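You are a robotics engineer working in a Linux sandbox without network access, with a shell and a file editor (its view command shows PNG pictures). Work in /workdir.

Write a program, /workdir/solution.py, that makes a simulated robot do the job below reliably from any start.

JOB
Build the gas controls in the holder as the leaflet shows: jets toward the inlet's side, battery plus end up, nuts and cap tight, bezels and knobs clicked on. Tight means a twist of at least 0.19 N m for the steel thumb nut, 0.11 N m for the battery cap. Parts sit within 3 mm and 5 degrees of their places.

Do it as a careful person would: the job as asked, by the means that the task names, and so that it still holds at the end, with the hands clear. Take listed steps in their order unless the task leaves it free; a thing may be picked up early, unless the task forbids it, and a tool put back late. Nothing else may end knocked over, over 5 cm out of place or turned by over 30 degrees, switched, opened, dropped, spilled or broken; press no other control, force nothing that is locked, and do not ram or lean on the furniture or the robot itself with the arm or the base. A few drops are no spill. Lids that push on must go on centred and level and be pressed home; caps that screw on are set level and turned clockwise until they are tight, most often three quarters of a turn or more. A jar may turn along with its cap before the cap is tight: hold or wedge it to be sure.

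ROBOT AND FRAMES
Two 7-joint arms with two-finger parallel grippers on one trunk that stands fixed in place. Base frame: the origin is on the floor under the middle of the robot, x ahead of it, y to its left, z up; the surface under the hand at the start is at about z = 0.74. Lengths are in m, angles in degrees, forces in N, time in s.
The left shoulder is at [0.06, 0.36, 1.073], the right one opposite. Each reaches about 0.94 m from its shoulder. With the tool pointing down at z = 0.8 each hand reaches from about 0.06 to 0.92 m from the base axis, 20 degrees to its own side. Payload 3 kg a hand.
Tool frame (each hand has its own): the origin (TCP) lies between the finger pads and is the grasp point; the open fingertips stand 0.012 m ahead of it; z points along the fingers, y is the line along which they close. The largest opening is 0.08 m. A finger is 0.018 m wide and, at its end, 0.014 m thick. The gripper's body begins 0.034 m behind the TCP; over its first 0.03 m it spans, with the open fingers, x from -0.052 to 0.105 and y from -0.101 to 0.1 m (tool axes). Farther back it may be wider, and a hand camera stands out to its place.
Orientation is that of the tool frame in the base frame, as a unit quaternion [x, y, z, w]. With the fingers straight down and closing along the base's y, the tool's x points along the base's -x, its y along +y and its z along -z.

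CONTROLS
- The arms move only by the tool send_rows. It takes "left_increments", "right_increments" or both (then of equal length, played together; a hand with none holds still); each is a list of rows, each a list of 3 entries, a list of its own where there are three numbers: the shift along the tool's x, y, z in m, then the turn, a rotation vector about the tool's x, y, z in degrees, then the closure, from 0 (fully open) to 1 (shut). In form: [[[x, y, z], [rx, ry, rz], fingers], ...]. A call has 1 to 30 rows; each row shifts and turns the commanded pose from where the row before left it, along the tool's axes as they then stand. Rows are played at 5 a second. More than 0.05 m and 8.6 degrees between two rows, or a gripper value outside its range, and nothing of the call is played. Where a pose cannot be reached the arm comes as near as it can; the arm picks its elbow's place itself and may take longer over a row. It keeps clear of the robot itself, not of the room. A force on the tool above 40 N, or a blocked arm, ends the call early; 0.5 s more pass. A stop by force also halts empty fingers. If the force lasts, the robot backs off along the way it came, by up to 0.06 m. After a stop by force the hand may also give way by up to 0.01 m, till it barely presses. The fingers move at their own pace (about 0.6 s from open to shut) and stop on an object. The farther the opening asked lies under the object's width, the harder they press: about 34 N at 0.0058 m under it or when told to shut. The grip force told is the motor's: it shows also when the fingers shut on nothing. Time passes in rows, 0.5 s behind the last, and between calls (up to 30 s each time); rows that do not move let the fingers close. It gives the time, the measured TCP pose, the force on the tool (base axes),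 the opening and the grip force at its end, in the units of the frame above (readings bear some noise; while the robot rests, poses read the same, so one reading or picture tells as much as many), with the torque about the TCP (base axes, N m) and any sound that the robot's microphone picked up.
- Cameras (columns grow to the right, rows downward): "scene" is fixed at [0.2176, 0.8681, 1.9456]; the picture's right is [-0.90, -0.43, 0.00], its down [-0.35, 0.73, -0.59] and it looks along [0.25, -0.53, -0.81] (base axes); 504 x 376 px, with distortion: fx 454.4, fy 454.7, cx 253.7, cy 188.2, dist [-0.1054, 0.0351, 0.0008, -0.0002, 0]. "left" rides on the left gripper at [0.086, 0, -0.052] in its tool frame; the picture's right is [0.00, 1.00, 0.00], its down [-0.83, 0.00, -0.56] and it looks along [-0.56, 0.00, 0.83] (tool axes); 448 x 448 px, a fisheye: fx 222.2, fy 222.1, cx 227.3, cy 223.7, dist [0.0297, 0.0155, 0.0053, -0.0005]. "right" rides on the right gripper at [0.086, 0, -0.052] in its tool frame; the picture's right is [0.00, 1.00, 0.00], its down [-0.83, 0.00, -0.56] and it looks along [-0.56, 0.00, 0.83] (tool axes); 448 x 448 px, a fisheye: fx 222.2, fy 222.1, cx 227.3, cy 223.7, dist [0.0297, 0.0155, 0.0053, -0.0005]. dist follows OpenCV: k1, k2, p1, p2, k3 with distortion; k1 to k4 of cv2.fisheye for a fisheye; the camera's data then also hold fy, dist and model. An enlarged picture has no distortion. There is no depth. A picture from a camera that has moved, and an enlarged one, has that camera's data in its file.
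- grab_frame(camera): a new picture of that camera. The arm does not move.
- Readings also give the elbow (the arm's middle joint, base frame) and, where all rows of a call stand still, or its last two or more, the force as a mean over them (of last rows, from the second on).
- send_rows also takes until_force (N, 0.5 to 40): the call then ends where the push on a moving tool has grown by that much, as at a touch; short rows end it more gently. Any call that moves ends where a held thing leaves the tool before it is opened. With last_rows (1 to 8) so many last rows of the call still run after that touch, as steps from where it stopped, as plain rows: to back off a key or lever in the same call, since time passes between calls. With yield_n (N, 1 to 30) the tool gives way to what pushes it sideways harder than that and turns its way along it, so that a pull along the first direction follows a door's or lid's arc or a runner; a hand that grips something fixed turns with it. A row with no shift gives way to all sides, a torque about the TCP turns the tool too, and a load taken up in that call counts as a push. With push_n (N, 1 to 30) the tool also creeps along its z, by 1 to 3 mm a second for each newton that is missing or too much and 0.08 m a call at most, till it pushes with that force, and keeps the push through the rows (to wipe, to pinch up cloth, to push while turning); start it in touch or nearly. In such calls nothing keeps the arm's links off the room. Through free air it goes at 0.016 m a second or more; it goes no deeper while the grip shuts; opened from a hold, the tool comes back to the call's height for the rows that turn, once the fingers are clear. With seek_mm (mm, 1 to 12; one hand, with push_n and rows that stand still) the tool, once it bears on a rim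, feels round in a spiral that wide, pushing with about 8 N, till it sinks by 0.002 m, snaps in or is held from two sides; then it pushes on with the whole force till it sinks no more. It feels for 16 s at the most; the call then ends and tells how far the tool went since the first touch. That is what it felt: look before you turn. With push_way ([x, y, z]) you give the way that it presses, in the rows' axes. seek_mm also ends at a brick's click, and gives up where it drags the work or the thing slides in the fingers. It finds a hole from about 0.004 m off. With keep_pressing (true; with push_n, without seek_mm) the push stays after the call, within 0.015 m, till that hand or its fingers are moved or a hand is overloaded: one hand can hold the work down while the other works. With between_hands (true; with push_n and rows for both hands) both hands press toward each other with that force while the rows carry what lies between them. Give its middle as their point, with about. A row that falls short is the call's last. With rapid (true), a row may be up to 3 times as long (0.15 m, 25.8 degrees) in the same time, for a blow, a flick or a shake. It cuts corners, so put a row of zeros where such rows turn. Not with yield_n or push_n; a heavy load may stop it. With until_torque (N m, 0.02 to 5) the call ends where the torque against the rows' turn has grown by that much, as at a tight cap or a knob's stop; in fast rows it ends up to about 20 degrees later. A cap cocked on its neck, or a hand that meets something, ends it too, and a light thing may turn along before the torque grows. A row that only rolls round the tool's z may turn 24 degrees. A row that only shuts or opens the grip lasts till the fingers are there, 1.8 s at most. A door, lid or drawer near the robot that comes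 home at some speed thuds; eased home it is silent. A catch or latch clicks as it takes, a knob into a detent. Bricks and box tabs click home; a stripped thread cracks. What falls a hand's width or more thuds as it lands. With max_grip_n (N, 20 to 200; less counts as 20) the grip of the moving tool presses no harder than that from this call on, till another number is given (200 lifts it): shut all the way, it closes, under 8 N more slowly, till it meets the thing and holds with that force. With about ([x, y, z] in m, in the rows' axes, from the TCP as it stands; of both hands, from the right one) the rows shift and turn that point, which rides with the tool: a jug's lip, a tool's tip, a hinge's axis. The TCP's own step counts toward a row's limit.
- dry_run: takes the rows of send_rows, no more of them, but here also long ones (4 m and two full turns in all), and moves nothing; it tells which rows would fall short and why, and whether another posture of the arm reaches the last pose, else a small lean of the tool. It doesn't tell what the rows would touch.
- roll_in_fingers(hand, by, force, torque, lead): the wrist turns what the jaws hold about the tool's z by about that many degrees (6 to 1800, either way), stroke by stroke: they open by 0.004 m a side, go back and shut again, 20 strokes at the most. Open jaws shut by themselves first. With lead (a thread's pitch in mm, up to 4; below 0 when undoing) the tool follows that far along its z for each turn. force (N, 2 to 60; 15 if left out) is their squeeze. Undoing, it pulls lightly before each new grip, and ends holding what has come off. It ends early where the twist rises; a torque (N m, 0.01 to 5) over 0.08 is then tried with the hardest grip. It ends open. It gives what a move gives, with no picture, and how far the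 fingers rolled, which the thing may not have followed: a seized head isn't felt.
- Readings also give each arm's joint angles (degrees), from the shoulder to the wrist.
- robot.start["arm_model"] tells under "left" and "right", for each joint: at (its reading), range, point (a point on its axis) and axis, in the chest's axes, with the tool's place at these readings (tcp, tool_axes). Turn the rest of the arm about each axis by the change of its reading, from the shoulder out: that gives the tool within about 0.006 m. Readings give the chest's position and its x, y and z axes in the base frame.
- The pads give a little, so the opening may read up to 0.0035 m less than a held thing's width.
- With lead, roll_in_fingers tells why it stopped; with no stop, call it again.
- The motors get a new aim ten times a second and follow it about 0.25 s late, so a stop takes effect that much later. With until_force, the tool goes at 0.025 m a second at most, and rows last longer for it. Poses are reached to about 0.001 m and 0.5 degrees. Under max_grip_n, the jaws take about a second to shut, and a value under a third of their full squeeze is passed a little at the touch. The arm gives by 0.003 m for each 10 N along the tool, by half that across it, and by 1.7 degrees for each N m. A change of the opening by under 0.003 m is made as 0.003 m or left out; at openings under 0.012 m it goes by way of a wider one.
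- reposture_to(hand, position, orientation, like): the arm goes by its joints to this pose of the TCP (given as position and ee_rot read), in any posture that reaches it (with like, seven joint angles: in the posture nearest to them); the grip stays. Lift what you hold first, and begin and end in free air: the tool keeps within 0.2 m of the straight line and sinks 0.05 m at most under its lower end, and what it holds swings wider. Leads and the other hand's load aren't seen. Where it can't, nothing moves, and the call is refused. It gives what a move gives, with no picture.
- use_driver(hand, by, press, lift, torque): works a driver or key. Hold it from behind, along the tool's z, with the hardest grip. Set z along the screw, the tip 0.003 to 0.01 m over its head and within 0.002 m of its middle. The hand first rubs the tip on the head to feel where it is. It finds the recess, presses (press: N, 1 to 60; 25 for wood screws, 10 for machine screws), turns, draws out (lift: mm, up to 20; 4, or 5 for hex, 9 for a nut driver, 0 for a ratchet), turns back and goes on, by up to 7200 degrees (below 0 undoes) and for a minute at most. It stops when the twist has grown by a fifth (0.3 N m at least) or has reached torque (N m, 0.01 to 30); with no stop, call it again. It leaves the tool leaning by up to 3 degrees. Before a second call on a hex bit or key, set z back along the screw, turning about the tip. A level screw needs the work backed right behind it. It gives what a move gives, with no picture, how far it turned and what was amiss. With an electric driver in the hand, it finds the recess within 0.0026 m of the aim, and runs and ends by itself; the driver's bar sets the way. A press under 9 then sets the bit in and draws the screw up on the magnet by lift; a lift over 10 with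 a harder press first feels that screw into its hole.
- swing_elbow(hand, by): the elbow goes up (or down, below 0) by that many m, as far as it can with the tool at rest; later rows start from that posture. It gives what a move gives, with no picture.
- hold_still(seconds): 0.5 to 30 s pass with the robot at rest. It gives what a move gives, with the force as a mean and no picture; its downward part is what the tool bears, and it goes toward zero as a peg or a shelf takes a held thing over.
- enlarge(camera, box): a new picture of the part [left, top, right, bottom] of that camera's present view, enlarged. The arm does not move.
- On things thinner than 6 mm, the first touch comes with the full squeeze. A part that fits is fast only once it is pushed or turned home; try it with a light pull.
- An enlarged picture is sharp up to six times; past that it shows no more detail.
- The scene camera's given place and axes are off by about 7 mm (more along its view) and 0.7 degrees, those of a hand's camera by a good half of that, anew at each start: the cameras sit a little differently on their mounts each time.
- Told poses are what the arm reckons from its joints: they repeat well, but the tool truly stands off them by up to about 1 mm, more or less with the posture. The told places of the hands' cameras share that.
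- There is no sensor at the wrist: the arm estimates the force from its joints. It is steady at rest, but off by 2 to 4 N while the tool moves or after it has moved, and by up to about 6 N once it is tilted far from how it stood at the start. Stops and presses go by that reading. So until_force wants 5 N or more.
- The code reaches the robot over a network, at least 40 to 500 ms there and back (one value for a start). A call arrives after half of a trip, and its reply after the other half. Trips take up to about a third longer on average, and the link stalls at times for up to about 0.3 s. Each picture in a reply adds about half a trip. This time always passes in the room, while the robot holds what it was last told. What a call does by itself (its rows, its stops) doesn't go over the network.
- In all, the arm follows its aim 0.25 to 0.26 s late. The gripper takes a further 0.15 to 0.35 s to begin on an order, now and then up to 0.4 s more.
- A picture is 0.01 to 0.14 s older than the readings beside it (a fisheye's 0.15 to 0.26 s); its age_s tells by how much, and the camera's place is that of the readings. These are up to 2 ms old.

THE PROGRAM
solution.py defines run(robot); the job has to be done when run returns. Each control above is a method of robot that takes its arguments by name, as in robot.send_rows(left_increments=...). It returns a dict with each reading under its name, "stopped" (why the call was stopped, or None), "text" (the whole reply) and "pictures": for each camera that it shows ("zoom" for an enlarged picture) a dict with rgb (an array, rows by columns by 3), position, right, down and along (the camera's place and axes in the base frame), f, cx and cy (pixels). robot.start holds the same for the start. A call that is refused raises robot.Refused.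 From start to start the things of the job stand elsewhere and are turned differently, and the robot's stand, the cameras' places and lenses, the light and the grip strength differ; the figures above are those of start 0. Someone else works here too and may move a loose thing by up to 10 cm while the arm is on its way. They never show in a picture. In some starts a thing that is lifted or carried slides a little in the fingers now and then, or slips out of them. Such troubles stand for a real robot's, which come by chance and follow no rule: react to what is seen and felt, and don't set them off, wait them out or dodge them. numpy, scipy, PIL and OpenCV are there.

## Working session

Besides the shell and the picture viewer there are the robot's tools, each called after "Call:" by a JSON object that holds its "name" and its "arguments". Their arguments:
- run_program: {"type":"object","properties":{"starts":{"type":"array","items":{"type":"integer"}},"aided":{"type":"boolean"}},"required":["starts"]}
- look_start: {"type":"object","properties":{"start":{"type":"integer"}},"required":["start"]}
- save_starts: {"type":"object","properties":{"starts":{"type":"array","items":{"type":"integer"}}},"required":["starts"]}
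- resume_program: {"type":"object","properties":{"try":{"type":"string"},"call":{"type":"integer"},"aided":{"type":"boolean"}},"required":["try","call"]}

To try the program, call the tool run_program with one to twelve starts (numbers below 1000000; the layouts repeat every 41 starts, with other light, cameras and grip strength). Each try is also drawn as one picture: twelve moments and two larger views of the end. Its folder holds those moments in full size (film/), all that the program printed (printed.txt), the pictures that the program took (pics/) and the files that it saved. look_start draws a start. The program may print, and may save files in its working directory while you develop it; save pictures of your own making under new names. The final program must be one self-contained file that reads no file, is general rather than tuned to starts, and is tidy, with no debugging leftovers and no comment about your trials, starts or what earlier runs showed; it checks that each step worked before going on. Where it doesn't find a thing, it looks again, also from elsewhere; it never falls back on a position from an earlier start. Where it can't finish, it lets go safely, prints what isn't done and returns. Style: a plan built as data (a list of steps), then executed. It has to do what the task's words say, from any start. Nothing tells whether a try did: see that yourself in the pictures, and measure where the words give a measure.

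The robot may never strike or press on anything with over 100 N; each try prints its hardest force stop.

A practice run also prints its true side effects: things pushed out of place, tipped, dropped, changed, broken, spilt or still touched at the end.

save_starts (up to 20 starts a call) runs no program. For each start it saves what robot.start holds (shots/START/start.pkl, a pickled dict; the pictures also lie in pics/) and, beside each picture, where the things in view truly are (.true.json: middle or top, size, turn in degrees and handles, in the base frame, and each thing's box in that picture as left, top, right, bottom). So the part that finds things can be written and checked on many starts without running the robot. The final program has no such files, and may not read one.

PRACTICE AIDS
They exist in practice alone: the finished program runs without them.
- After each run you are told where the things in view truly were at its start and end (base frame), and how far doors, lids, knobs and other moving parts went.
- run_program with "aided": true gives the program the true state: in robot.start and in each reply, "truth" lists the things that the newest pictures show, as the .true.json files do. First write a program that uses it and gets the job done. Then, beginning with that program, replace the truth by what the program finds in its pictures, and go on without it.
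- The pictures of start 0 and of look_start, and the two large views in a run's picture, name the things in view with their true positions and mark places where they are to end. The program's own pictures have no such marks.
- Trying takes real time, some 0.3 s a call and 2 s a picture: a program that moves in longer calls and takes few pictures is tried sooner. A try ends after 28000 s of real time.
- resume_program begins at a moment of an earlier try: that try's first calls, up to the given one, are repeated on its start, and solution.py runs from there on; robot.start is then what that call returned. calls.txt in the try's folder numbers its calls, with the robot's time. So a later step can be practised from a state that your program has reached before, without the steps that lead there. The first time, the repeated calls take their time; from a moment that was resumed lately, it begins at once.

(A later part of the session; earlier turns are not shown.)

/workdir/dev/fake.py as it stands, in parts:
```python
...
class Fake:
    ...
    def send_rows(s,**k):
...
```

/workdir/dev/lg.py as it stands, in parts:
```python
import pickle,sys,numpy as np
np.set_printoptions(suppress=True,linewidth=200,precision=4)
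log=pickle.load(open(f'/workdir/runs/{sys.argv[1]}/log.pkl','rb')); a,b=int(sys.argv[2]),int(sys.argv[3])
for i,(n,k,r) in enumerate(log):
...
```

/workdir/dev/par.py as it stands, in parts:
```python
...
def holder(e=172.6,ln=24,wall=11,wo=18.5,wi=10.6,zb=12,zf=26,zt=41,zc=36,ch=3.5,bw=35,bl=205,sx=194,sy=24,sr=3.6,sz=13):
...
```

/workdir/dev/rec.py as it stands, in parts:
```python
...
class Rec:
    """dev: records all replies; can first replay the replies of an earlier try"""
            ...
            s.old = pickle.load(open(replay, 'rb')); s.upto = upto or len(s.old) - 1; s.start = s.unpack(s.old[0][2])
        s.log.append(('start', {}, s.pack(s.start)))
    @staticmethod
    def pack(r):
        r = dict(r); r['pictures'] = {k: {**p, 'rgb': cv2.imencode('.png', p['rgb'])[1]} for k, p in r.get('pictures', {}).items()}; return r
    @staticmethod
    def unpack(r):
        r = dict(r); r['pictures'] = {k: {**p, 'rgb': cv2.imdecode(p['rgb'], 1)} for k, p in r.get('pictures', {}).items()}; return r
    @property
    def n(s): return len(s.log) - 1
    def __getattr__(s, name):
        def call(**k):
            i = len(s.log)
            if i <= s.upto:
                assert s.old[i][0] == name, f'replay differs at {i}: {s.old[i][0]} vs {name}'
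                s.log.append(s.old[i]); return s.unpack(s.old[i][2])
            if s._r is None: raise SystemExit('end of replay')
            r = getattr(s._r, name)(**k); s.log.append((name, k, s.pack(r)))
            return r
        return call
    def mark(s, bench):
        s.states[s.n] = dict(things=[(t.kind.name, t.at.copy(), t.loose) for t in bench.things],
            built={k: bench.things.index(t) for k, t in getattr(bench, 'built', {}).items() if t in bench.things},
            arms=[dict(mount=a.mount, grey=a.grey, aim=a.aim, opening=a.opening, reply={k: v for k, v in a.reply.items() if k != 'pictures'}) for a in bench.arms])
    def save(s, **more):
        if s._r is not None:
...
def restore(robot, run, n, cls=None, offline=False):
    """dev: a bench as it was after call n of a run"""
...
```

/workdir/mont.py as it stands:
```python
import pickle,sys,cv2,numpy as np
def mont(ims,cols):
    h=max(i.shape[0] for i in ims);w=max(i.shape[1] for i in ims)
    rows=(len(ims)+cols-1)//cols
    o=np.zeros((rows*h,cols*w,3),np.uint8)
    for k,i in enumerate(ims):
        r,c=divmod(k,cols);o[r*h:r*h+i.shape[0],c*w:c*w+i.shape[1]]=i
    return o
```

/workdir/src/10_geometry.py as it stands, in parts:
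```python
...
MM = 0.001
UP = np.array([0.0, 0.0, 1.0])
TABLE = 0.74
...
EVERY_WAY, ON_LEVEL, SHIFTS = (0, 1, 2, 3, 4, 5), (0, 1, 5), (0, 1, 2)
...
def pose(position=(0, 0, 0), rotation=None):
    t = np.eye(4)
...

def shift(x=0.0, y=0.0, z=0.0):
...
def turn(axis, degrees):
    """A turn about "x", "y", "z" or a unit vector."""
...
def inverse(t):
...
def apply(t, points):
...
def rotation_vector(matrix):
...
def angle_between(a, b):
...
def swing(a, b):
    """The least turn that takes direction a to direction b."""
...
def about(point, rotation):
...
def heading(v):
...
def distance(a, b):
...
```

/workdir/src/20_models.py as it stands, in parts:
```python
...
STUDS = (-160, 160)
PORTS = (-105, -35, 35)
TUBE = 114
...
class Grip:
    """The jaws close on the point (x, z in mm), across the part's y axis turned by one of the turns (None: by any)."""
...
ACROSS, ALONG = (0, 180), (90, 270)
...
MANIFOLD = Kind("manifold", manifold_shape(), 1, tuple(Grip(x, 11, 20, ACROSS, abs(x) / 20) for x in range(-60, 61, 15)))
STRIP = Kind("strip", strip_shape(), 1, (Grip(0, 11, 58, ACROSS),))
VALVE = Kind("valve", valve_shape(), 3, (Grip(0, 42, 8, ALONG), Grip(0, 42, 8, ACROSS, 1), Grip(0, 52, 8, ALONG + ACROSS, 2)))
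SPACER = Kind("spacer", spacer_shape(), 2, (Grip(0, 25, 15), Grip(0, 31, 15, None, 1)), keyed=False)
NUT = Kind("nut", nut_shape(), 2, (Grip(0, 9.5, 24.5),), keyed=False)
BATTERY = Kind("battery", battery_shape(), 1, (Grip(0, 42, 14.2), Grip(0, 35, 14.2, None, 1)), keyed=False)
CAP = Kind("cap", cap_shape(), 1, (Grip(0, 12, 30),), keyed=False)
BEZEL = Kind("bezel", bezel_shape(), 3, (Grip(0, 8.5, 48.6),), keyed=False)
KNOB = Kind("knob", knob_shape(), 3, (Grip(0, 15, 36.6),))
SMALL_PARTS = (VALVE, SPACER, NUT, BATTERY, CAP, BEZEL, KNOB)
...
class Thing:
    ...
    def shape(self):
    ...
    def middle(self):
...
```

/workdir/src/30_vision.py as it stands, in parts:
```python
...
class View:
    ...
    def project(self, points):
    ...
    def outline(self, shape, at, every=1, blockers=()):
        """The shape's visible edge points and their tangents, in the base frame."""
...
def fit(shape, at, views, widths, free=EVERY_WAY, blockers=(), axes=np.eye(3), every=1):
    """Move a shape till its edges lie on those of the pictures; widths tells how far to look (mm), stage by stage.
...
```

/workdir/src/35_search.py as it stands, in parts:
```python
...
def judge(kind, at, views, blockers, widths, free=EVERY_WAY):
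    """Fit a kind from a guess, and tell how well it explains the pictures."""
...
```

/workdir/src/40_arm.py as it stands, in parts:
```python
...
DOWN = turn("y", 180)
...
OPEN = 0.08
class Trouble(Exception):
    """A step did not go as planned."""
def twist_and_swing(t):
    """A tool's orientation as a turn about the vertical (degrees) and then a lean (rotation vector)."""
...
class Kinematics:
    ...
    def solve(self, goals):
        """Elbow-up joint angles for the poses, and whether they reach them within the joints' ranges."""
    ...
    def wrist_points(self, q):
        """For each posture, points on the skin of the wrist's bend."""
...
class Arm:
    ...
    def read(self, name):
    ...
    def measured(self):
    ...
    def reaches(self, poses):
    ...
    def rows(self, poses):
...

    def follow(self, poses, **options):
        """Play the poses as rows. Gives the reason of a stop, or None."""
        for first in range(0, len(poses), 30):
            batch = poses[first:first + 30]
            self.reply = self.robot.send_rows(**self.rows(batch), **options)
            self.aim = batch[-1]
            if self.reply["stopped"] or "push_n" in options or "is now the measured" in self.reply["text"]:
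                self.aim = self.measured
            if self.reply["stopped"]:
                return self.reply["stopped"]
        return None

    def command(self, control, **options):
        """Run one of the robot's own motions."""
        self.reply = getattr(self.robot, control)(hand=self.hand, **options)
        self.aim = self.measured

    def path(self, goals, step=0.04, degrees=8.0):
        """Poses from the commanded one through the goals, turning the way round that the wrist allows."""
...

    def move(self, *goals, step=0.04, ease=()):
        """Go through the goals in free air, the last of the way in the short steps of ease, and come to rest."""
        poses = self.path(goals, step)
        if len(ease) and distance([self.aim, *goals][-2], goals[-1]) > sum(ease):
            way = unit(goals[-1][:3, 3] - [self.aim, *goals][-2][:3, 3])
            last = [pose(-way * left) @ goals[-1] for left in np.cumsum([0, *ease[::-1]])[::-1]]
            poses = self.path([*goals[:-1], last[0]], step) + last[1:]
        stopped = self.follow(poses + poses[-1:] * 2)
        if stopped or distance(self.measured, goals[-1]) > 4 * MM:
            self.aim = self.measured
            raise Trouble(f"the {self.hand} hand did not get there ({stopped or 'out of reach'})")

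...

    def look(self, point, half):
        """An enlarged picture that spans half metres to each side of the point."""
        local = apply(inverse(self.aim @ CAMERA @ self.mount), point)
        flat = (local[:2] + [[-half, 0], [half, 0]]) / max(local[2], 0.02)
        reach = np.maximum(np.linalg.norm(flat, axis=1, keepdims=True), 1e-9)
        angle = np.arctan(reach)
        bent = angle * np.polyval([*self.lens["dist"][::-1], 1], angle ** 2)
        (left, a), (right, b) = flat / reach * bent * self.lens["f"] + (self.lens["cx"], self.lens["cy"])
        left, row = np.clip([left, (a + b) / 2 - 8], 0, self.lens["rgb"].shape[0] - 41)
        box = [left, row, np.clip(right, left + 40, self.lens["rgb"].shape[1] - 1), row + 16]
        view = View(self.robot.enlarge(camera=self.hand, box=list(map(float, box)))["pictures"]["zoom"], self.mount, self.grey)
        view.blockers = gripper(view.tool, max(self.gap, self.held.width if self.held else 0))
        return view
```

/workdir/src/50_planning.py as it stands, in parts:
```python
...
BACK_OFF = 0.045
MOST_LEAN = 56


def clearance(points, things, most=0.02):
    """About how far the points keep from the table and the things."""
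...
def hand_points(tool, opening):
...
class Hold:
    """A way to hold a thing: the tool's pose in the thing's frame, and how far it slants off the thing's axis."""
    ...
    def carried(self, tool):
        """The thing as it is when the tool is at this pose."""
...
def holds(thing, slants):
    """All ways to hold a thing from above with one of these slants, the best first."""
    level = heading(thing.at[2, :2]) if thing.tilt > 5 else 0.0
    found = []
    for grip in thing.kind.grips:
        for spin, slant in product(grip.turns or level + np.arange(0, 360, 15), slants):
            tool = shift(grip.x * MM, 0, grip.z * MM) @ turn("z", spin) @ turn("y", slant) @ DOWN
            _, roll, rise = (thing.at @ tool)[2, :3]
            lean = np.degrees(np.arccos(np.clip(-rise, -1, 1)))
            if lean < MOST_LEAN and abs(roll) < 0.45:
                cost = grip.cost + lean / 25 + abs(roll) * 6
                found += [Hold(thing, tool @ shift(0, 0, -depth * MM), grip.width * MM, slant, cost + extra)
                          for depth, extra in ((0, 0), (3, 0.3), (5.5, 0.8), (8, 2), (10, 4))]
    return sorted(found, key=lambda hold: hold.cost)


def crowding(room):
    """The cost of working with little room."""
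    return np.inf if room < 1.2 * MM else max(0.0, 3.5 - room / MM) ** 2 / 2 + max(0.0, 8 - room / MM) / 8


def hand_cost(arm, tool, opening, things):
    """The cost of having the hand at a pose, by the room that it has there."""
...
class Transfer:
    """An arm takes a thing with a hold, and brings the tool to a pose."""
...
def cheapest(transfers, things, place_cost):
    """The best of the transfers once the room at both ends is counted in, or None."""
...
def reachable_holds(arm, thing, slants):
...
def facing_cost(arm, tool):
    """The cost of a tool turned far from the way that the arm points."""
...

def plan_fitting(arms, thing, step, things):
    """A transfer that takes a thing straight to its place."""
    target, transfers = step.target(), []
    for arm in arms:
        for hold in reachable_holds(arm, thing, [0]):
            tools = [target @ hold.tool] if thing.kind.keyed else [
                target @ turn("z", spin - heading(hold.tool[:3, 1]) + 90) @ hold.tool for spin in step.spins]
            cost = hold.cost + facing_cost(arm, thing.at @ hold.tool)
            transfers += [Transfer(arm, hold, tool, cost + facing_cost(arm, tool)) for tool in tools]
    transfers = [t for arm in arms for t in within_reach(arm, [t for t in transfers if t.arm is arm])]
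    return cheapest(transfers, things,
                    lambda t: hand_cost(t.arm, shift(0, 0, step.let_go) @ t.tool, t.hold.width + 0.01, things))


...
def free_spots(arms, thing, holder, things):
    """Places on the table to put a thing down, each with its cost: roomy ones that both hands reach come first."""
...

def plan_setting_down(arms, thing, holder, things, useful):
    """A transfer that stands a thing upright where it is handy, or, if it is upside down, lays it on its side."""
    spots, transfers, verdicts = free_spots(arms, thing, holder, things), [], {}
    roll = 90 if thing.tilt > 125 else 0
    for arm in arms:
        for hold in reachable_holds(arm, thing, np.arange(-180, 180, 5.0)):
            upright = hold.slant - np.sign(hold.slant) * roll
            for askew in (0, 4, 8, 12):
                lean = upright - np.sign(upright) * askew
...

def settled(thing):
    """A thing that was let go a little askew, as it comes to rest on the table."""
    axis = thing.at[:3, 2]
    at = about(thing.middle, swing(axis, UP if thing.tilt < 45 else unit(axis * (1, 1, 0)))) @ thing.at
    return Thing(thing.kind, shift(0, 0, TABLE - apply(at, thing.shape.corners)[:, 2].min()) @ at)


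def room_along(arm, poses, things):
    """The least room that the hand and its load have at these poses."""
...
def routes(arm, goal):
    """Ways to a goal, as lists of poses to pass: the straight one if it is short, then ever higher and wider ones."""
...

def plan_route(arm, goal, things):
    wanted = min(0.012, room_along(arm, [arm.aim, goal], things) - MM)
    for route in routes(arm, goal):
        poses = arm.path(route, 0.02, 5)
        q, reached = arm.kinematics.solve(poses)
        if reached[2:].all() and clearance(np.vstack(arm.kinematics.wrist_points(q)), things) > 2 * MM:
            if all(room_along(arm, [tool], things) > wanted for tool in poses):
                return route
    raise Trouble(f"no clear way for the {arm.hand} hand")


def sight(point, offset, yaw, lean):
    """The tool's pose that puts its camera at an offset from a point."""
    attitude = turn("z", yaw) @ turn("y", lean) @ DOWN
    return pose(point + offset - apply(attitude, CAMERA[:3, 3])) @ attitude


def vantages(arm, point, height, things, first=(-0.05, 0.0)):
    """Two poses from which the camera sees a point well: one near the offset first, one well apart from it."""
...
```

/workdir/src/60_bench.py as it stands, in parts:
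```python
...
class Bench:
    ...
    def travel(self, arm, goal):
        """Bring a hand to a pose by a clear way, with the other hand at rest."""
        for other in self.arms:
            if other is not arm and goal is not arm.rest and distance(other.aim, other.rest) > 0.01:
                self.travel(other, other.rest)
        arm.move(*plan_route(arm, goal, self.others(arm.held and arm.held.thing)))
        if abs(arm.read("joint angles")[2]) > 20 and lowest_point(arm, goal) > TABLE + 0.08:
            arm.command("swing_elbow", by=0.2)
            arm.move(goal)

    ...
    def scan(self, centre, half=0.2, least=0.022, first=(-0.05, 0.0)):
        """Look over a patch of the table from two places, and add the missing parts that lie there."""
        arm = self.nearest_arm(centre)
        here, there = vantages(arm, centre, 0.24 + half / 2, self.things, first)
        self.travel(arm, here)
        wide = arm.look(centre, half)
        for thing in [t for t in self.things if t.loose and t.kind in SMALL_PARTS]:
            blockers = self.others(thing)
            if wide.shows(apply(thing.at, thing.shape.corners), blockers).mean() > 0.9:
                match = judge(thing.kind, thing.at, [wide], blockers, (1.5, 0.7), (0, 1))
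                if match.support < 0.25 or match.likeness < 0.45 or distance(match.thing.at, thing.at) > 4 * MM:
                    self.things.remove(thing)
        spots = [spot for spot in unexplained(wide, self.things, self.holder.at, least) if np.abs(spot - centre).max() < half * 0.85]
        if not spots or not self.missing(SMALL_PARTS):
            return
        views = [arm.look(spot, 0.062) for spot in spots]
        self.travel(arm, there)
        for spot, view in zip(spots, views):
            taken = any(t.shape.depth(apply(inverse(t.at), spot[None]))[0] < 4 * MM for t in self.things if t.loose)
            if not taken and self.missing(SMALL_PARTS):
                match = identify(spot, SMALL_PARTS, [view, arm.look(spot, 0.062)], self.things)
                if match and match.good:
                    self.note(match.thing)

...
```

```bash
cd /workdir
python3 - <<'EOF'
import re
p='/workdir/src/40_arm.py'; s=open(p).read()
a=s.index('    def follow(self'); b=s.index('    def command(self')
s=s[:a]+'''    def follow(self, poses, **options):
        """Play the poses as rows. Gives the reason of a stop, or None."""
        for first in range(0, len(poses), 30):
            batch = poses[first:first + 30]
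            self.reply = self.robot.send_rows(**self.rows(batch), **options)
            self.aim = batch[-1]
            if self.reply["stopped"] or "push_n" in options or "is now the measured" in self.reply["text"]:
                self.aim = self.measured
            if self.reply["stopped"]:
                return self.reply["stopped"]
        return None

'''+s[b:]
a=s.index('    def move(self'); b=s.index('    def look(self')
s=s[:a]+'''    def move(self, *goals, step=0.04):
        """Go through the goals in free air, and come to rest at the last."""
        for way in (goals, goals[-1:]):
            stopped = self.follow(self.path(way, step) + [goals[-1]])
            if not stopped and distance(self.measured, goals[-1]) < 3 * MM:
                return
            self.aim = self.measured
            if stopped:
                break
        raise Trouble(f"the {self.hand} hand did not get there ({stopped or 'out of reach'})")

    def home_in(self, goal, way):
        """Come to a pose along a direction, in ever shorter legs, each of which makes up for the error of the last."""
        for left in (9, 5, 2, 0):
            leg = pose(-way * left * MM) @ goal
            if self.follow(self.path([leg], 4 * MM) + [leg], until_force=9):
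                raise Trouble(f"the {self.hand} hand met something")
            if left:
                self.aim = self.measured

    def press(self, depth, force, step=1.5 * MM, **options):
        """Go down by depth at most, till the push has grown by force. Tells whether it did."""
        count = int(np.ceil(depth / step))
        return bool(self.follow([shift(0, 0, -depth * k / count) @ self.aim for k in range(1, count + 1)] , until_force=force, **options))

    def set_opening(self, opening):
        self.opening = opening
        self.follow([self.aim] * 5)

'''+s[b:]
open(p,'w').write(s)

p='/workdir/src/50_planning.py'; s=open(p).read()
s=s.replace('''                found += [Hold(thing, tool @ shift(0, 0, -depth * MM), grip.width * MM, slant, cost + extra)
                          for depth, extra in ((0, 0), (3, 0.3), (5.5, 0.8), (8, 2), (10, 4))]''','''                out = thing.at[2, :3] if slant else UP
                found += [Hold(thing, pose(out * higher * MM) @ tool, grip.width * MM, slant, cost + extra)
                          for higher, extra in ((0, 0), (3, 0.3), (5.5, 0.8), (8, 2), (10, 4))]''')
s=s.replace('''def plan_fitting(arms, thing, step, things):
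    """A transfer that takes a thing straight to its place."""
    target, transfers = step.target(), []''','''def plan_fitting(arms, thing, step, target, things):
    """A transfer that takes a thing straight to its place."""
    transfers = []''')
s=s.replace("shift(0, 0, step.let_go) @ t.tool","shift(0, 0, step.let_go * MM) @ t.tool")
a=s.index('def plan_setting_down'); b=s.index('def settled')
s=s[:a]+'''def place_on_table(transfer, spots, things, useful):
    """Complete a transfer, of which only the tool's lean is known, with a spot and a turn. Gives the cost of that."""
    arm, hold = transfer.arm, transfer.hold
    body = hold.carried(transfer.tool)
    leaning = pose(-body.middle * (1, 1, 0) + UP * (TABLE - body.corners[:, 2].min())) @ transfer.tool
    if not spots or clearance(hand_points(leaning, hold.width + 0.01), []) < LEAST_ROOM:
        return np.inf
    options = [(cost, pose(spot * (1, 1, 0)) @ turn("z", spin) @ leaning) for cost, spot in spots for spin in range(0, 360, 30)]
    reached = arm.reaches([tool for _, tool in options])
    options = [(cost + facing_cost(arm, tool), tool) for (cost, tool), ok in zip(options, reached) if ok]
    for cost, tool in sorted(options, key=lambda option: option[0])[:25]:
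        body = hold.carried(tool)
        if clearance(body.skin + 0.01 * UP, things) > 8 * MM:
            cost += hand_cost(arm, tool, hold.width + 0.01, things)
            if cost < np.inf and useful(settled(body)):
                transfer.tool = tool
                return cost
    return np.inf


def plan_setting_down(arms, thing, holder, things, useful):
    """A transfer that stands a thing upright where it is handy, or, if it is upside down, lays it on its side."""
    spots, transfers, verdicts = free_spots(arms, thing, holder, things), [], {}
    roll = 90 if thing.tilt > 125 else 0
    for arm in arms:
        for hold in reachable_holds(arm, thing, np.arange(-180, 180, 5.0)):
            upright = hold.slant - np.sign(hold.slant) * roll
            for askew in (0, 4, 8, 12):
                lean = upright - np.sign(upright) * askew
                if -41 < lean < MOST_LEAN and (askew == 0 or abs(upright) > 25):
                    cost = hold.cost + facing_cost(arm, thing.at @ hold.tool) + askew / 3 + abs(lean) / 25
                    transfers.append(Transfer(arm, hold, turn("y", lean) @ DOWN, cost))

    def known_to_be_useful(body):
        key = (*body.middle[:2].round(2), round(heading(body.at[:3, 0]) / 30) * thing.kind.keyed)
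        if key not in verdicts:
            verdicts[key] = bool(roll or useful(body))
        return verdicts[key]

    return cheapest(transfers, things, lambda transfer: place_on_table(transfer, spots, things, known_to_be_useful))


'''+s[b:]
s=s.replace("MOST_LEAN = 56\n","MOST_LEAN = 56\nLEAST_ROOM = 1.2 * MM\n").replace("room < 1.2 * MM","room < LEAST_ROOM")
a=s.index('def plan_route'); b=s.index('def sight')
s=s[:a]+'''def plan_route(arm, goal, things):
    """The first of the routes that is in reach and has room: little at its ends, if need be, and more between them."""
    ends = [(end, room_along(arm, [end], things) - 2 * MM) for end in (arm.aim, goal)]
    for route in routes(arm, goal):
        poses = arm.path(route, 0.02, 5)
        q, reached = arm.kinematics.solve(poses)
        if reached[2:].all() and clearance(np.vstack(arm.kinematics.wrist_points(q)), things) > 2 * MM:
            wanted = [min(0.012, *(room + max(0.0, distance(tool, end) - 0.05) / 5 for end, room in ends)) for tool in poses]
            if all(room_along(arm, [tool], things) > least for tool, least in zip(poses, wanted)):
                return route
    raise Trouble(f"no clear way for the {arm.hand} hand")


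'''+s[b:]
s+='''

def viewpoints(arm, tool, point, things):
    """Two poses from which to see a point that the tool is to work at: one just short of the tool's, one apart from it."""
    near = tool @ shift(0, 0, -BACK_OFF)
    for offset in ((-0.08, 0, -0.11), (-0.04, 0.07, -0.1), (-0.04, -0.07, -0.1), (0, 0.08, -0.08), (0, -0.08, -0.08),
                   (-0.04, 0, -0.13), (0.03, 0.09, -0.12), (0.03, -0.09, -0.12), (0, 0, -0.13), (0, 0, -0.09)):
        far = tool @ shift(*offset)
        if arm.reaches([far])[0] and room_along(arm, [far], things) > 0.012:
            return near, far
    return near, vantages(arm, point, 0.2, things)[0]
'''
open(p,'w').write(s)

p='/workdir/src/20_models.py'; s=open(p).read()
s=s.replace('''    @property
    def tilt(self):''','''    @property
    def corners(self):
        return apply(self.at, self.shape.corners)

    @property
    def skin(self):
        return apply(self.at, self.shape.skin)

    @property
    def tilt(self):''')
s=s.replace("(Grip(0, 11, 58, ACROSS),))","(Grip(0, 11, 58, ACROSS), Grip(TUBE, 34, 22, ALONG, 3)))")
open(p,'w').write(s)
p='/workdir/src/60_bench.py'; s=open(p).read()
s=s.replace('[2]) > 20 and','[2]) > 35 and').replace("apply(thing.at, thing.shape.corners)","thing.corners")
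open(p,'w').write(s)
EOF
cat > src/70_skills.py <<'EOF'


# ---------------------------------------------------------------- handling the parts

CLOSE_WIDTHS = (2, 1.2, 0.7, 0.4, 0.25)


class Handler(Bench):
    """Takes loose things, carries them and puts them down."""

    def views_of(self, arm, point, tool, half, leaving=False):
        """Two pictures of a point, taken on the way to the tool's pose or on the way from it."""
        stops, views = viewpoints(arm, tool, point, self.others(arm.held and arm.held.thing)), []
        for stop in stops if leaving else stops[::-1]:
            self.travel(arm, stop)
            views.append(arm.look(point, half))
        return views

    def measure(self, arm, thing, tool, leaving=False):
        """Set a thing's pose right from close by. Tells whether it was there."""
        half = min(thing.shape.radius + 0.012, 0.13)
        point = thing.middle if thing.kind in SMALL_PARTS else tool[:3, 3]
        views, others = self.views_of(arm, point, tool, half, leaving), self.others(thing)
        match = judge(thing.kind, thing.at, views, others, (3, *CLOSE_WIDTHS))
        trace("measure", thing, match, views)
        if match.good:
            thing.at = match.thing.at
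            if thing.tilt < 2.5:
                upright = about(thing.middle, swing(thing.at[:3, 2], UP)) @ thing.at
                thing.at = fit(thing.shape, upright, views, CLOSE_WIDTHS[-2:], (0, 1, 2, 5), others)[0]
        return match.good

    def lose(self, thing):
        """Take a thing off the list, and look for it round the place where it was."""
        self.things.remove(thing)
        self.scan(thing.middle * (1, 1, 0) + TABLE * UP, 0.17)

    def take(self, arm, hold):
        thing, planned = hold.thing, hold.thing.at
        arm.opening = hold.opening
        if not self.measure(arm, thing, planned @ hold.tool):
            self.lose(thing)
            raise Trouble(f"the {thing.kind.name} is not where it was")
        tool = thing.at @ hold.tool
        if clearance(hand_points(tool, hold.opening), self.things) < 0.2 * MM:
            raise Trouble(f"the {thing.kind.name} has to be taken another way")
        arm.home_in(tool, tool[:3, 2])
        hold.tool = inverse(thing.at) @ arm.measured
        trace("grasp", arm, tool)
        arm.set_opening(0.0)
        if not -4.5 * MM < arm.gap - hold.width < 1.5 * MM:
            self.let_go(arm, hold.opening)
            self.lose(thing)
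            raise Trouble(f"the {thing.kind.name} was not gripped")
        arm.held = hold
        self.look_at_load(arm)
        arm.move(shift(0, 0, 0.01) @ tool, shift(0, 0, 0.04) @ tool, step=0.005)

    def look_at_load(self, arm):
        """Find how the held thing sits in the fingers."""
        hold = arm.held
        thing = hold.carried(arm.measured)
        point = thing.middle if thing.kind in SMALL_PARTS else apply(arm.measured, (-0.05, 0, 0))
        view = arm.look(point, min(thing.shape.radius + 0.008, 0.1))
        at, support = fit(thing.shape, view.tool @ inverse(hold.tool), [view], CLOSE_WIDTHS, axes=view.tool[:3, :3])
        trace("load", arm, view, at, support)
        if thing.kind not in SMALL_PARTS:
            hold.tool = inverse(at) @ view.tool

    def let_go(self, arm, opening):
        arm.held = None
        arm.set_opening(opening)
        arm.move(arm.aim @ shift(0, 0, -BACK_OFF), step=0.012)

    def put_down(self, arm, tool):
        """Put what the hand holds on the table."""
        hold = arm.held
        self.travel(arm, shift(0, 0, 0.025) @ tool)
        self.look_at_load(arm)
        arm.press(0.025 + 0.01, 5, 2 * MM)
        hold.thing.at = settled(hold.carried(arm.measured)).at
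        self.let_go(arm, min(hold.width + 0.01, OPEN))
        if not self.measure(arm, hold.thing, tool, leaving=True):
            self.lose(hold.thing)

    def relocate(self, transfer):
        self.take(transfer.arm, transfer.hold)
        self.put_down(transfer.arm, transfer.tool)


def trace(*_):
    pass
EOF
cat > dev/trace.py <<'EOF'


def dpose(a, b):
    d = inverse(a) @ b
    return '%s mm %s deg' % ((d[:3, 3] * 1000).round(2), np.degrees(rotation_vector(d)).round(2))
def overlay(view, items, scale=1):
    im = cv2.resize(view.rgb[:, :, ::-1].copy(), None, fx=scale, fy=scale, interpolation=cv2.INTER_CUBIC)
    for k, (shape, at, *bl) in enumerate(items):
        p, t = view.outline(shape, at, 1, *bl)
        for u in ((view.project(p) + 0.5) * scale - 0.5 if len(p) else []):
            cv2.circle(im, (int(round(u[0] * 16)), int(round(u[1] * 16))), 14, [(0, 255, 0), (255, 0, 255), (255, 255, 0), (0, 0, 255)][k % 4], -1, cv2.LINE_AA, 4)
    return im
DEV = {}
def keep(tag, views, items):
    if DEV['rec']._r is not None:
        for i, v in enumerate(views): cv2.imwrite('o_%04d_%s%d.jpg' % (DEV['rec'].n, tag, i), overlay(v, items))
def trace(tag, *a):
    n = DEV['rec'].n
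    if tag == 'measure':
        thing, match, views = a
        print(n, 'measure', thing.kind.name, match.thing.middle, 'tilt %.1f sup %.2f like %.2f' % (match.thing.tilt, match.support, match.likeness), dpose(thing.at, match.thing.at))
        keep('m', views, [(thing.shape, match.thing.at)])
    elif tag == 'grasp':
        print(n, tag, a[0].hand, 'err', dpose(a[1], a[0].measured))
    elif tag == 'load':
        arm, view, at, support = a
        c = arm.held.thing.shape.middle
        pr = view.tool @ inverse(arm.held.tool)
        print(n, 'load gap %.1f sup %.2f' % (arm.gap * 1000, support), 'd', ((apply(at, c) - apply(pr, c)) @ view.tool[:3, :3] * 1000).round(2), np.degrees(rotation_vector(at @ inverse(pr)) @ view.tool[:3, :3]).round(2))
        keep('l', [view], [(arm.held.thing.shape, at)])
    else:
        print(n, tag, *a)
def say(arm, tag, ref=None):
    r = arm.reply
    print(DEV['rec'].n, tag, 'at', ((arm.measured[:3, 3] - ref[:3, 3]) * 1000).round(2) if ref is not None else '', 'F', arm.read('wrist_force'), 'T', arm.read('ft_torque'), 'gap', arm.gap,
          [l[:int(DEV.get('w', 60))] for l in r['text'].split('\n') if not l.startswith(('left_', 'right_', 't:', 'chest', 'left joints', 'right joints'))])
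EOF
cat > src/80_build.py <<'EOF'


# ---------------------------------------------------------------- building

@dataclass(frozen=True)
class Step:
    """A part goes to a place (mm) on an earlier one."""
    name: str
    kind: Kind
    on: str
    place: tuple
    entry: float
    let_go: float = 0.0
    spins: tuple = (0, 180)
    marks: tuple = ()


class Builder(Handler):
    def __init__(self, robot):
        super().__init__(robot)
        self.built = {}

    def target(self, step):
        return self.built[step.on].at @ pose(np.array(step.place) * MM)

    def aim_at(self, arm, step, tool):
        """Measure, with the hand that is to work there, the part that carries the step's part."""
        base, views = self.built[step.on], []
        for mark in step.marks or [(0, 0, 0)]:
            point = apply(self.target(step), np.array(mark) * MM)
            aside = (point - self.target(step)[:3, 3]) * (1, 1, 0)
            views += self.views_of(arm, point, pose(aside) @ tool, 0.03)
        free = (0, 1, 2, 5) if len(step.marks) > 1 else SHIFTS
        at, support = fit(base.shape, base.at, views, CLOSE_WIDTHS, free, self.others(base))
        trace("aim", step.name, dpose(base.at, at), support)
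        keep("a", views, [(base.shape, at, self.others(base))])
        if support < 0.25:
            raise Trouble(f"the place of the {step.name} is not seen")
        base.at = at
EOF
cat > dev/t6.py <<'EOF'
from dv import *
exec(open('/workdir/dev/rec.py').read())
rec,b=restore(None,'009_start20',156,Builder); b.built['holder']=b.holder
def desc(t):
    if not t: return None
    g=t.hold.thing.at@t.hold.tool
    return f'{t.arm.hand} cost {t.cost:.2f} hold {(t.hold.tool[:3,3]*1000).round(1)} slant {t.hold.slant} open {t.hold.opening:.3f} pick yaw {twist_and_swing(g)[0]:.0f} lean {angle_between(g[:3,2],-UP):.0f} -> {t.tool[:3,3].round(3)} yaw {twist_and_swing(t.tool)[0]:.0f} lean {angle_between(t.tool[:3,2],-UP):.0f}'
for th in b.things:
    if th.loose:
        t0=time.time(); t=plan_setting_down(b.arms,th,b.holder.at,b.others(th),lambda x:True); print(th.kind.name,th.middle.round(3),desc(t),'%.1fs'%(time.time()-t0))
st=Step('manifold',MANIFOLD,'holder',(0,0,27.4),15)
th=[t for t in b.things if t.kind is MANIFOLD][0]
t0=time.time(); print(desc(plan_fitting(b.arms,th,st,b.target(st),b.others(th))),time.time()-t0)
EOF
./py dev/t6.py
```

```text
strip [0.837 0.088 0.762] right cost 5.24 hold [114.   0.  37.] slant -20.0 open 0.036 pick yaw 3 lean 20 -> [ 0.43  -0.048  0.777] yaw -0 lean 20 0.9s
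manifold [0.734 0.078 0.774] right cost 2.05 hold [ 0.   0.  16.5] slant 0.0 open 0.034 pick yaw 87 lean 0 -> [0.419 0.072 0.756] yaw 60 lean 0 4.8s
spacer [0.583 0.432 0.759] left cost 0.16 hold [ 0.  0. 25.] slant 0.0 open 0.029 pick yaw -0 lean 1 -> [0.43  0.066 0.765] yaw -30 lean 0 2.9s
valve [0.765 0.427 0.793] left cost 0.31 hold [ 0.  0. 42.] slant 0.0 open 0.022 pick yaw 49 lean 0 -> [0.44  0.06  0.796] yaw -30 lean 0 0.5s
valve [0.835 0.55  0.779] left cost 0.17 hold [ 0.  0. 42.] slant 0.0 open 0.022 pick yaw 35 lean 0 -> [0.42  0.072 0.796] yaw -30 lean 0 0.5s
nut [0.829 0.465 0.747] left cost 4.11 hold [ 0.3 -0.4 17.5] slant 10.0 open 0.038 pick yaw -32 lean 7 -> [0.43  0.066 0.757] yaw -30 lean 10 7.8s
spacer [0.729 0.333 0.772] left cost 0.65 hold [ 0.  0. 25.] slant 0.0 open 0.029 pick yaw 8 lean 1 -> [0.43  0.066 0.765] yaw -30 lean 0 2.9s
nut [0.845 0.334 0.748] left cost 2.72 hold [ 0.  0. 15.] slant 0.0 open 0.038 pick yaw 3 lean 1 -> [0.43  0.066 0.755] yaw -30 lean 0 4.8s
valve [0.543 0.184 0.779] right cost 0.11 hold [ 0.  0. 42.] slant 0.0 open 0.022 pick yaw 57 lean 0 -> [0.436 0.136 0.796] yaw 60 lean 0 0.9s
knob [0.629 0.058 0.766] left cost 1.14 hold [ 0.  0. 18.] slant 0.0 open 0.051 pick yaw -20 lean 5 -> [0.49  0.036 0.758] yaw -30 lean 0 2.9s
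battery [ 0.528 -0.098  0.767] left cost 0.08 hold [ 0.  0. 42.] slant 0.0 open 0.028 pick yaw -43 lean 1 -> [ 0.43  -0.114  0.782] yaw -60 lean 0 5.2s
knob [ 0.806 -0.203  0.768] right cost 0.89 hold [ 0.  0. 18.] slant 0.0 open 0.051 pick yaw 8 lean 1 -> [0.43  0.066 0.758] yaw 60 lean 0 1.4s
bezel [ 0.724 -0.148  0.762] right cost 3.25 hold [ 0.   0.  16.5] slant 0.0 open 0.063 pick yaw -30 lean 2 -> [0.43  0.066 0.756] yaw 60 lean 0 11.2s
knob [ 0.883 -0.254  0.754] right cost 2.46 hold [ 0.4  0.1 20.5] slant -10.0 open 0.051 pick yaw 2 lean 14 -> [0.43  0.066 0.76 ] yaw 60 lean 10 1.3s
bezel [ 0.677 -0.393  0.748] right cost 3.36 hold [ 0.   0.  16.5] slant 0.0 open 0.063 pick yaw 73 lean 1 -> [0.43  0.066 0.756] yaw 60 lean 0 6.9s
bezel [ 0.537 -0.319  0.748] right cost 3.09 hold [ 0.   0.  16.5] slant 0.0 open 0.063 pick yaw 29 lean 3 -> [0.43  0.066 0.756] yaw 60 lean 0 6.3s
cap [ 0.61  -0.353  0.768] right cost 1.36 hold [ 0.   0.  17.5] slant 0.0 open 0.044 pick yaw 7 lean 0 -> [0.43  0.066 0.758] yaw 60 lean 0 3.4s
left cost 2.78 hold [-15.    0.   16.5] slant 0 open 0.034 pick yaw -93 lean 0 -> [0.64  0.101 0.784] yaw -90 lean 0 0.6518404483795166
```

```bash
cd /workdir && sed -i 's/VALVE = Kind("valve".*/VALVE = Kind("valve", valve_shape(), 3, (Grip(0.75, 42, 6.5, ALONG), Grip(0, 42, 8, ACROSS, 1), Grip(0.75, 52, 6.5, ALONG, 2),\n                                         Grip(0, 52, 8, ACROSS, 3)))/' src/20_models.py
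cat > dev/xlib.py <<'EOF'
ENDS = ((-160, 0, 0), (160, 0, 0))
STEPS = [Step("manifold", MANIFOLD, "holder", (0, 0, 27.4), 16, marks=((-160, 0, 10), (160, 0, 10)))]
STEPS += [Step(f"valve {i}", VALVE, "manifold", (x, 0, 20), 14.5) for i, x in enumerate(PORTS)]
STEPS += [Step(f"spacer {i}", SPACER, "manifold", (x, 0, 20), 48, marks=((0, 0, 30),), spins=(0, 90, 180, 270)) for i, x in enumerate(STUDS)]
STEPS += [Step("strip", STRIP, "manifold", (0, 0, 37.4), 46, marks=((-160, 0, 20), (160, 0, 20)))]
STEPS += [Step(f"nut {i}", NUT, "manifold", (x, 0, 58), 10, marks=((0, 0, 5),)) for i, x in enumerate(STUDS)]
STEPS += [Step("battery", BATTERY, "strip", (TUBE, 0, 2), 43, let_go=4, marks=((0, 0, 35),))]
STEPS += [Step("cap", CAP, "strip", (TUBE, 0, 26), 27, marks=((0, 0, 12),))]
STEPS += [Step(f"bezel {i}", BEZEL, "strip", (x, 0, 14.6), 31, let_go=3.5, marks=((0, 0, 6),)) for i, x in enumerate(PORTS)]
STEPS += [Step(f"knob {i}", KNOB, f"valve {i}", (0, 0, 47), 16, marks=((0, 0, 8),)) for i, x in enumerate(PORTS)]
STEP = {s.name: s for s in STEPS}
def best(b, step):
    ts = [plan_fitting(b.arms, t, step, b.target(step), b.others(t)) for t in b.things if t.loose and t.kind is step.kind]
    return min([t for t in ts if t], key=lambda t: t.cost, default=None)
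def bring(b, step, t=None):
    t = t or best(b, step); arm, hold = t.arm, t.hold
    print('==', step.name, arm.hand, 'cost %.1f' % t.cost, (hold.tool[:3, 3] * 1000).round(1), 'yaw', round(twist_and_swing(t.tool)[0]))
    spin = inverse(b.target(step)) @ t.tool @ inverse(hold.tool)
    b.aim_at(arm, step, shift(0, 0, min(step.entry, 20) * MM) @ t.tool)
    b.take(arm, hold)
    b.travel(arm, shift(0, 0, (step.entry + 16) * MM) @ b.target(step) @ spin @ hold.tool)
    b.look_at_load(arm)
    goal = b.target(step) @ spin @ hold.tool
    arm.home_in(shift(0, 0, (step.entry + 1) * MM) @ goal, -UP); say(arm, 'entry', goal)
    return arm, goal
def finish(b, step, arm, goal):
    hold = arm.held; thing = hold.thing
    b.look_at_load(arm)
    thing.at = hold.carried(arm.measured).at
    b.let_go(arm, min(hold.width + 0.01, OPEN))
    ok = b.measure(arm, thing, goal, leaving=True)
    print('off target', ok, dpose(b.target(step), thing.at))
    thing.loose = False; b.built[step.name] = thing; DEV['rec'].mark(b); print('MARK', DEV['rec'].n)
def aside(b, thing):
    b.relocate(plan_setting_down(b.arms, thing, b.holder.at, b.others(thing), lambda x: True)); DEV['rec'].mark(b); print('MARK', DEV['rec'].n)
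def begin(robot, run, n):
    robot, b = restore(robot, run, n, Builder); DEV['rec'] = robot; b.built.setdefault('holder', b.holder)
    return robot, b
EOF
cat > dev/x2.py <<'EOF'
def run(robot):
    robot, b = begin(robot, '009_start20', 156)
    try:
        aside(b, min([t for t in b.things if t.kind is KNOB], key=lambda t: distance(t.at, b.holder.at)))
        for step in STEPS[:6]:
            arm, goal = bring(b, step)
            arm.press((step.entry + 6) * MM, 7); say(arm, 'p7', goal)
            arm.press(0.012, 15); say(arm, 'p15', goal)
            arm.press(0.015, 28); say(arm, 'p28', goal)
            finish(b, step, arm, goal)
    except Exception: traceback.print_exc()
    robot.save()
EOF
./build dev/rec.py dev/trace.py dev/xlib.py dev/x2.py
```

```text
1661 solution.py
```

Call:
{"name": "resume_program", "arguments": {"try": "009_start20", "call": 156}}

```text
start 20: the program ran to its end; ended at 329 s after 24 calls; force stops 0; side effects: none; picture: runs/011_start20/film.png
truly, at the start (base frame, m): gas manifold middle [0.734, 0.078, 0.774], turned -94.0 degrees; control strip middle [0.837, 0.089, 0.762], turned -88.0 degrees; gas valve middle [0.765, 0.427, 0.793], turned 139.0 degrees; gas valve middle [0.544, 0.184, 0.779], turned 148.0 degrees; gas valve middle [0.836, 0.551, 0.779], turned -55.0 degrees; white spacer middle [0.73, 0.334, 0.772], turned -43.0 degrees; white spacer middle [0.584, 0.432, 0.758], turned 156.0 degrees; teal battery middle [0.528, -0.097, 0.765], turned -171.0 degrees; black bezel middle [0.723, -0.146, 0.761], turned 114.0 degrees; small silver knob middle [0.883, -0.252, 0.753], turned -42.0 degrees; black bezel middle [0.536, -0.318, 0.747], turned 154.0 degrees; small silver knob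 middle [0.628, 0.06, 0.765], turned -59.0 degrees; black bezel middle [0.677, -0.392, 0.747], turned -92.0 degrees; small silver knob middle [0.805, -0.201, 0.767], turned -142.0 degrees; steel thumb nut middle [0.829, 0.466, 0.747], turned 126.0 degrees; steel thumb nut middle [0.846, 0.335, 0.747], turned -16.0 degrees
truly, at the end (base frame, m): gas manifold middle [0.734, 0.078, 0.774], turned -94.0 degrees; control strip middle [0.837, 0.089, 0.762], turned -88.0 degrees; gas valve middle [0.765, 0.427, 0.793], turned 139.0 degrees; gas valve middle [0.544, 0.184, 0.779], turned 148.0 degrees; gas valve middle [0.836, 0.551, 0.779], turned -55.0 degrees; white spacer middle [0.73, 0.334, 0.772], turned -43.0 degrees; white spacer middle [0.584, 0.432, 0.758], turned 156.0 degrees; teal battery middle [0.528, -0.097, 0.765], turned -171.0 degrees; black bezel middle [0.723, -0.146, 0.761], turned 114.0 degrees; small silver knob middle [0.883, -0.252, 0.753], turned -42.0 degrees; black bezel middle [0.536, -0.318, 0.747], turned 154.0 degrees; small silver knob middle [0.491, 0.035, 0.753], turned -77.0 degrees; black bezel middle [0.677, -0.392, 0.747], turned -92.0 degrees; small silver knob middle [0.805, -0.201, 0.767], turned -142.0 degrees; steel thumb nut middle [0.829, 0.466, 0.747], turned 126.0 degrees; steel thumb nut middle [0.846, 0.335, 0.747], turned -16.0 degrees
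161 measure knob [0.6272 0.0595 0.7648] tilt 0.4 sup 0.69 like 0.98 [-2.84 -1.76 -1.4 ] mm [-3.56  2.94  8.31] deg
165 grasp left err [ 0.56 -0.31 -0.44] mm [-0.34  0.04  0.17] deg
167 load gap 36.5 sup 0.63 d [-0.19 -0.41 -0.19] [ 0.08 -3.98 -1.13]
170 load gap 36.5 sup 0.80 d [-0.17 -0.39 -0.56] [-0.19  0.01 -0.83]
177 measure knob [0.4902 0.0346 0.7533] tilt 0.4 sup 0.78 like 0.98 [ 0.6  -0.34  0.52] mm [ 0.13 -0.38 -0.77] deg
MARK 177
== manifold right cost 1.9 [ 0.   0.  16.5] yaw 90
Traceback (most recent call last):
  File "solution.py", line 1655, in run
    arm, goal = bring(b, step)
                ~~~~~^^^^^^^^^
  File "solution.py", line 1630, in bring
    b.aim_at(arm, step, shift(0, 0, min(step.entry, 20) * MM) @ t.tool)
    ~~~~~~~~^^^^^^^^^^^^^^^^^^^^^^^^^^^^^^^^^^^^^^^^^^^^^^^^^^^^^^^^^^^
  File "solution.py", line 1518, in aim_at
    views += self.views_of(arm, point, pose(aside) @ tool, 0.03)
             ~~~~~~~~~~~~~^^^^^^^^^^^^^^^^^^^^^^^^^^^^^^^^^^^^^^
  File "solution.py", line 1409, in views_of
    self.travel(arm, stop)
    ~~~~~~~~~~~^^^^^^^^^^^
  File "solution.py", line 1286, in travel
    arm.move(*plan_route(arm, goal, self.others(arm.held and arm.held.thing)))
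              ~~~~~~~~~~^^^^^^^^^^^^^^^^^^^^^^^^^^^^^^^^^^^^^^^^^^^^^^^^^^^^^
  File "solution.py", line 1221, in plan_route
    raise Trouble(f"no clear way for the {arm.hand} hand")
<run_path>.Trouble: no clear way for the right hand
```

```bash
cd /workdir && cat > om.py <<'EOF'
import sys,glob,cv2
from mont import *
d=glob.glob(f'runs/{int(sys.argv[1].split(":")[0]):03d}_start{sys.argv[1].split(":")[1] if ":" in sys.argv[1] else "*"}')[0]; a,b=int(sys.argv[2]),int(sys.argv[3]); cols=int(sys.argv[4]) if len(sys.argv)>4 else 4
pat=sys.argv[5] if len(sys.argv)>5 else ''
f=[x for x in sorted(glob.glob(d+f'/o_*_{pat}*.jpg')) if a<=int(x.split('/')[-1].split('_')[1])<=b]
ims=[]
for x in f:
    im=cv2.imread(x); cv2.putText(im,x.split('/')[-1][2:-4],(3,14),0,0.5,(0,255,255),1); ims.append(im)
print(len(f)); im=mont(ims,cols)
if im.shape[1]>1800: im=cv2.resize(im,None,fx=1800/im.shape[1],fy=1800/im.shape[1],interpolation=cv2.INTER_AREA)
cv2.imwrite('v/a.png',im)
EOF
./py om.py 11 0 200 3
```

```text
6
```

View /workdir/v/a.png

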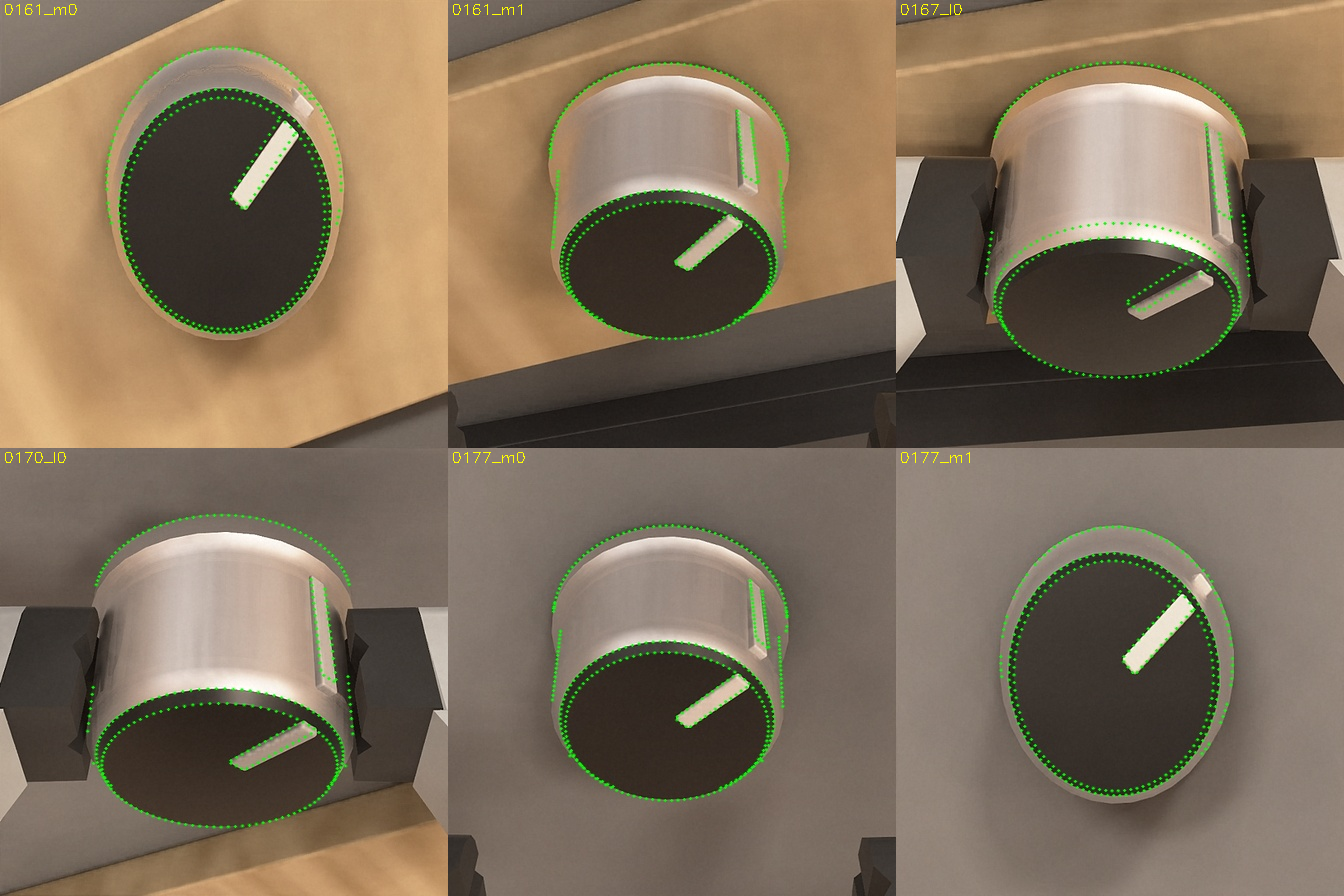

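```bash
cd /workdir && python3 - <<'EOF'
p='/workdir/src/70_skills.py'; s=open(p).read()
a=s.index('    def views_of'); b=s.index('    def lose')
s=s[:a]+'''    def views_from(self, arm, stops, point, half):
        views = []
        for stop in stops:
            self.travel(arm, stop)
            views.append(arm.look(point, half))
        return views

    def measure(self, arm, thing, tool, leaving=False):
        """Set a thing's pose right, on the way to the tool's pose or from it. Tells whether it was there."""
        point, others = thing.middle if thing.kind in SMALL_PARTS else tool[:3, 3], self.others(thing)
        stops = viewpoints(arm, tool, point, self.things)
        views = self.views_from(arm, stops[::-1] if leaving else stops, point, min(thing.shape.radius + 0.012, 0.13))
        match = max((judge(thing.kind, thing.at, views, others, WIDTHS[first:]) for first in (0, 2)), key=lambda m: m.support)
        trace("measure", thing, match, views)
        if match.good:
            thing.at = match.thing.at
            if thing.tilt < 2.5:
                upright = about(thing.middle, swing(thing.at[:3, 2], UP)) @ thing.at
                thing.at = fit(thing.shape, upright, views, WIDTHS[-2:], (0, 1, 2, 5), others)[0]
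        return match.good

'''+s[b:]
s=s.replace("CLOSE_WIDTHS = (2, 1.2, 0.7, 0.4, 0.25)","WIDTHS = (3, 2, 1.2, 0.7, 0.4, 0.25)")
s=s.replace("        at, support = fit(thing.shape, view.tool @ inverse(hold.tool), [view], CLOSE_WIDTHS, axes=view.tool[:3, :3])\n",
"        at, support = max((fit(thing.shape, view.tool @ inverse(hold.tool), [view], WIDTHS[first:]) for first in (1, 3, 4)), key=lambda f: f[1])\n")
open(p,'w').write(s)
p='/workdir/src/50_planning.py'; s=open(p).read()
s=s.replace("one just short of the tool's, one apart from it","one well apart, one just short of the tool's").replace("return near, far","return far, near").replace("return near, vantages(arm, point, 0.2, things)[0]","return vantages(arm, point, 0.2, things)[0], near")
open(p,'w').write(s)
p='/workdir/src/80_build.py'; s=open(p).read()
s=s.replace('''            aside = (point - self.target(step)[:3, 3]) * (1, 1, 0)
            views += self.views_of(arm, point, pose(aside) @ tool, 0.03)
''','''            stops = vantages(arm, point, 0.19, self.things) if mark[0] else viewpoints(arm, tool, point, self.things)
            views += self.views_from(arm, stops, point, 0.03)
''').replace("CLOSE_WIDTHS","WIDTHS[2:]")
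open(p,'w').write(s)
EOF
sed -i "s/'009_start20', 156/'011_start20', 177/; /aside(b, min/d" dev/x2.py; ./build dev/rec.py dev/trace.py dev/xlib.py dev/x2.py; cat runs/011_start20/calls.txt | sed -n '1,3p;$p'
```

```text
1659 solution.py
1 3.8 s send_rows
2 4.9 s swing_elbow
3 6.1 s send_rows
180 329.0 s enlarge
```

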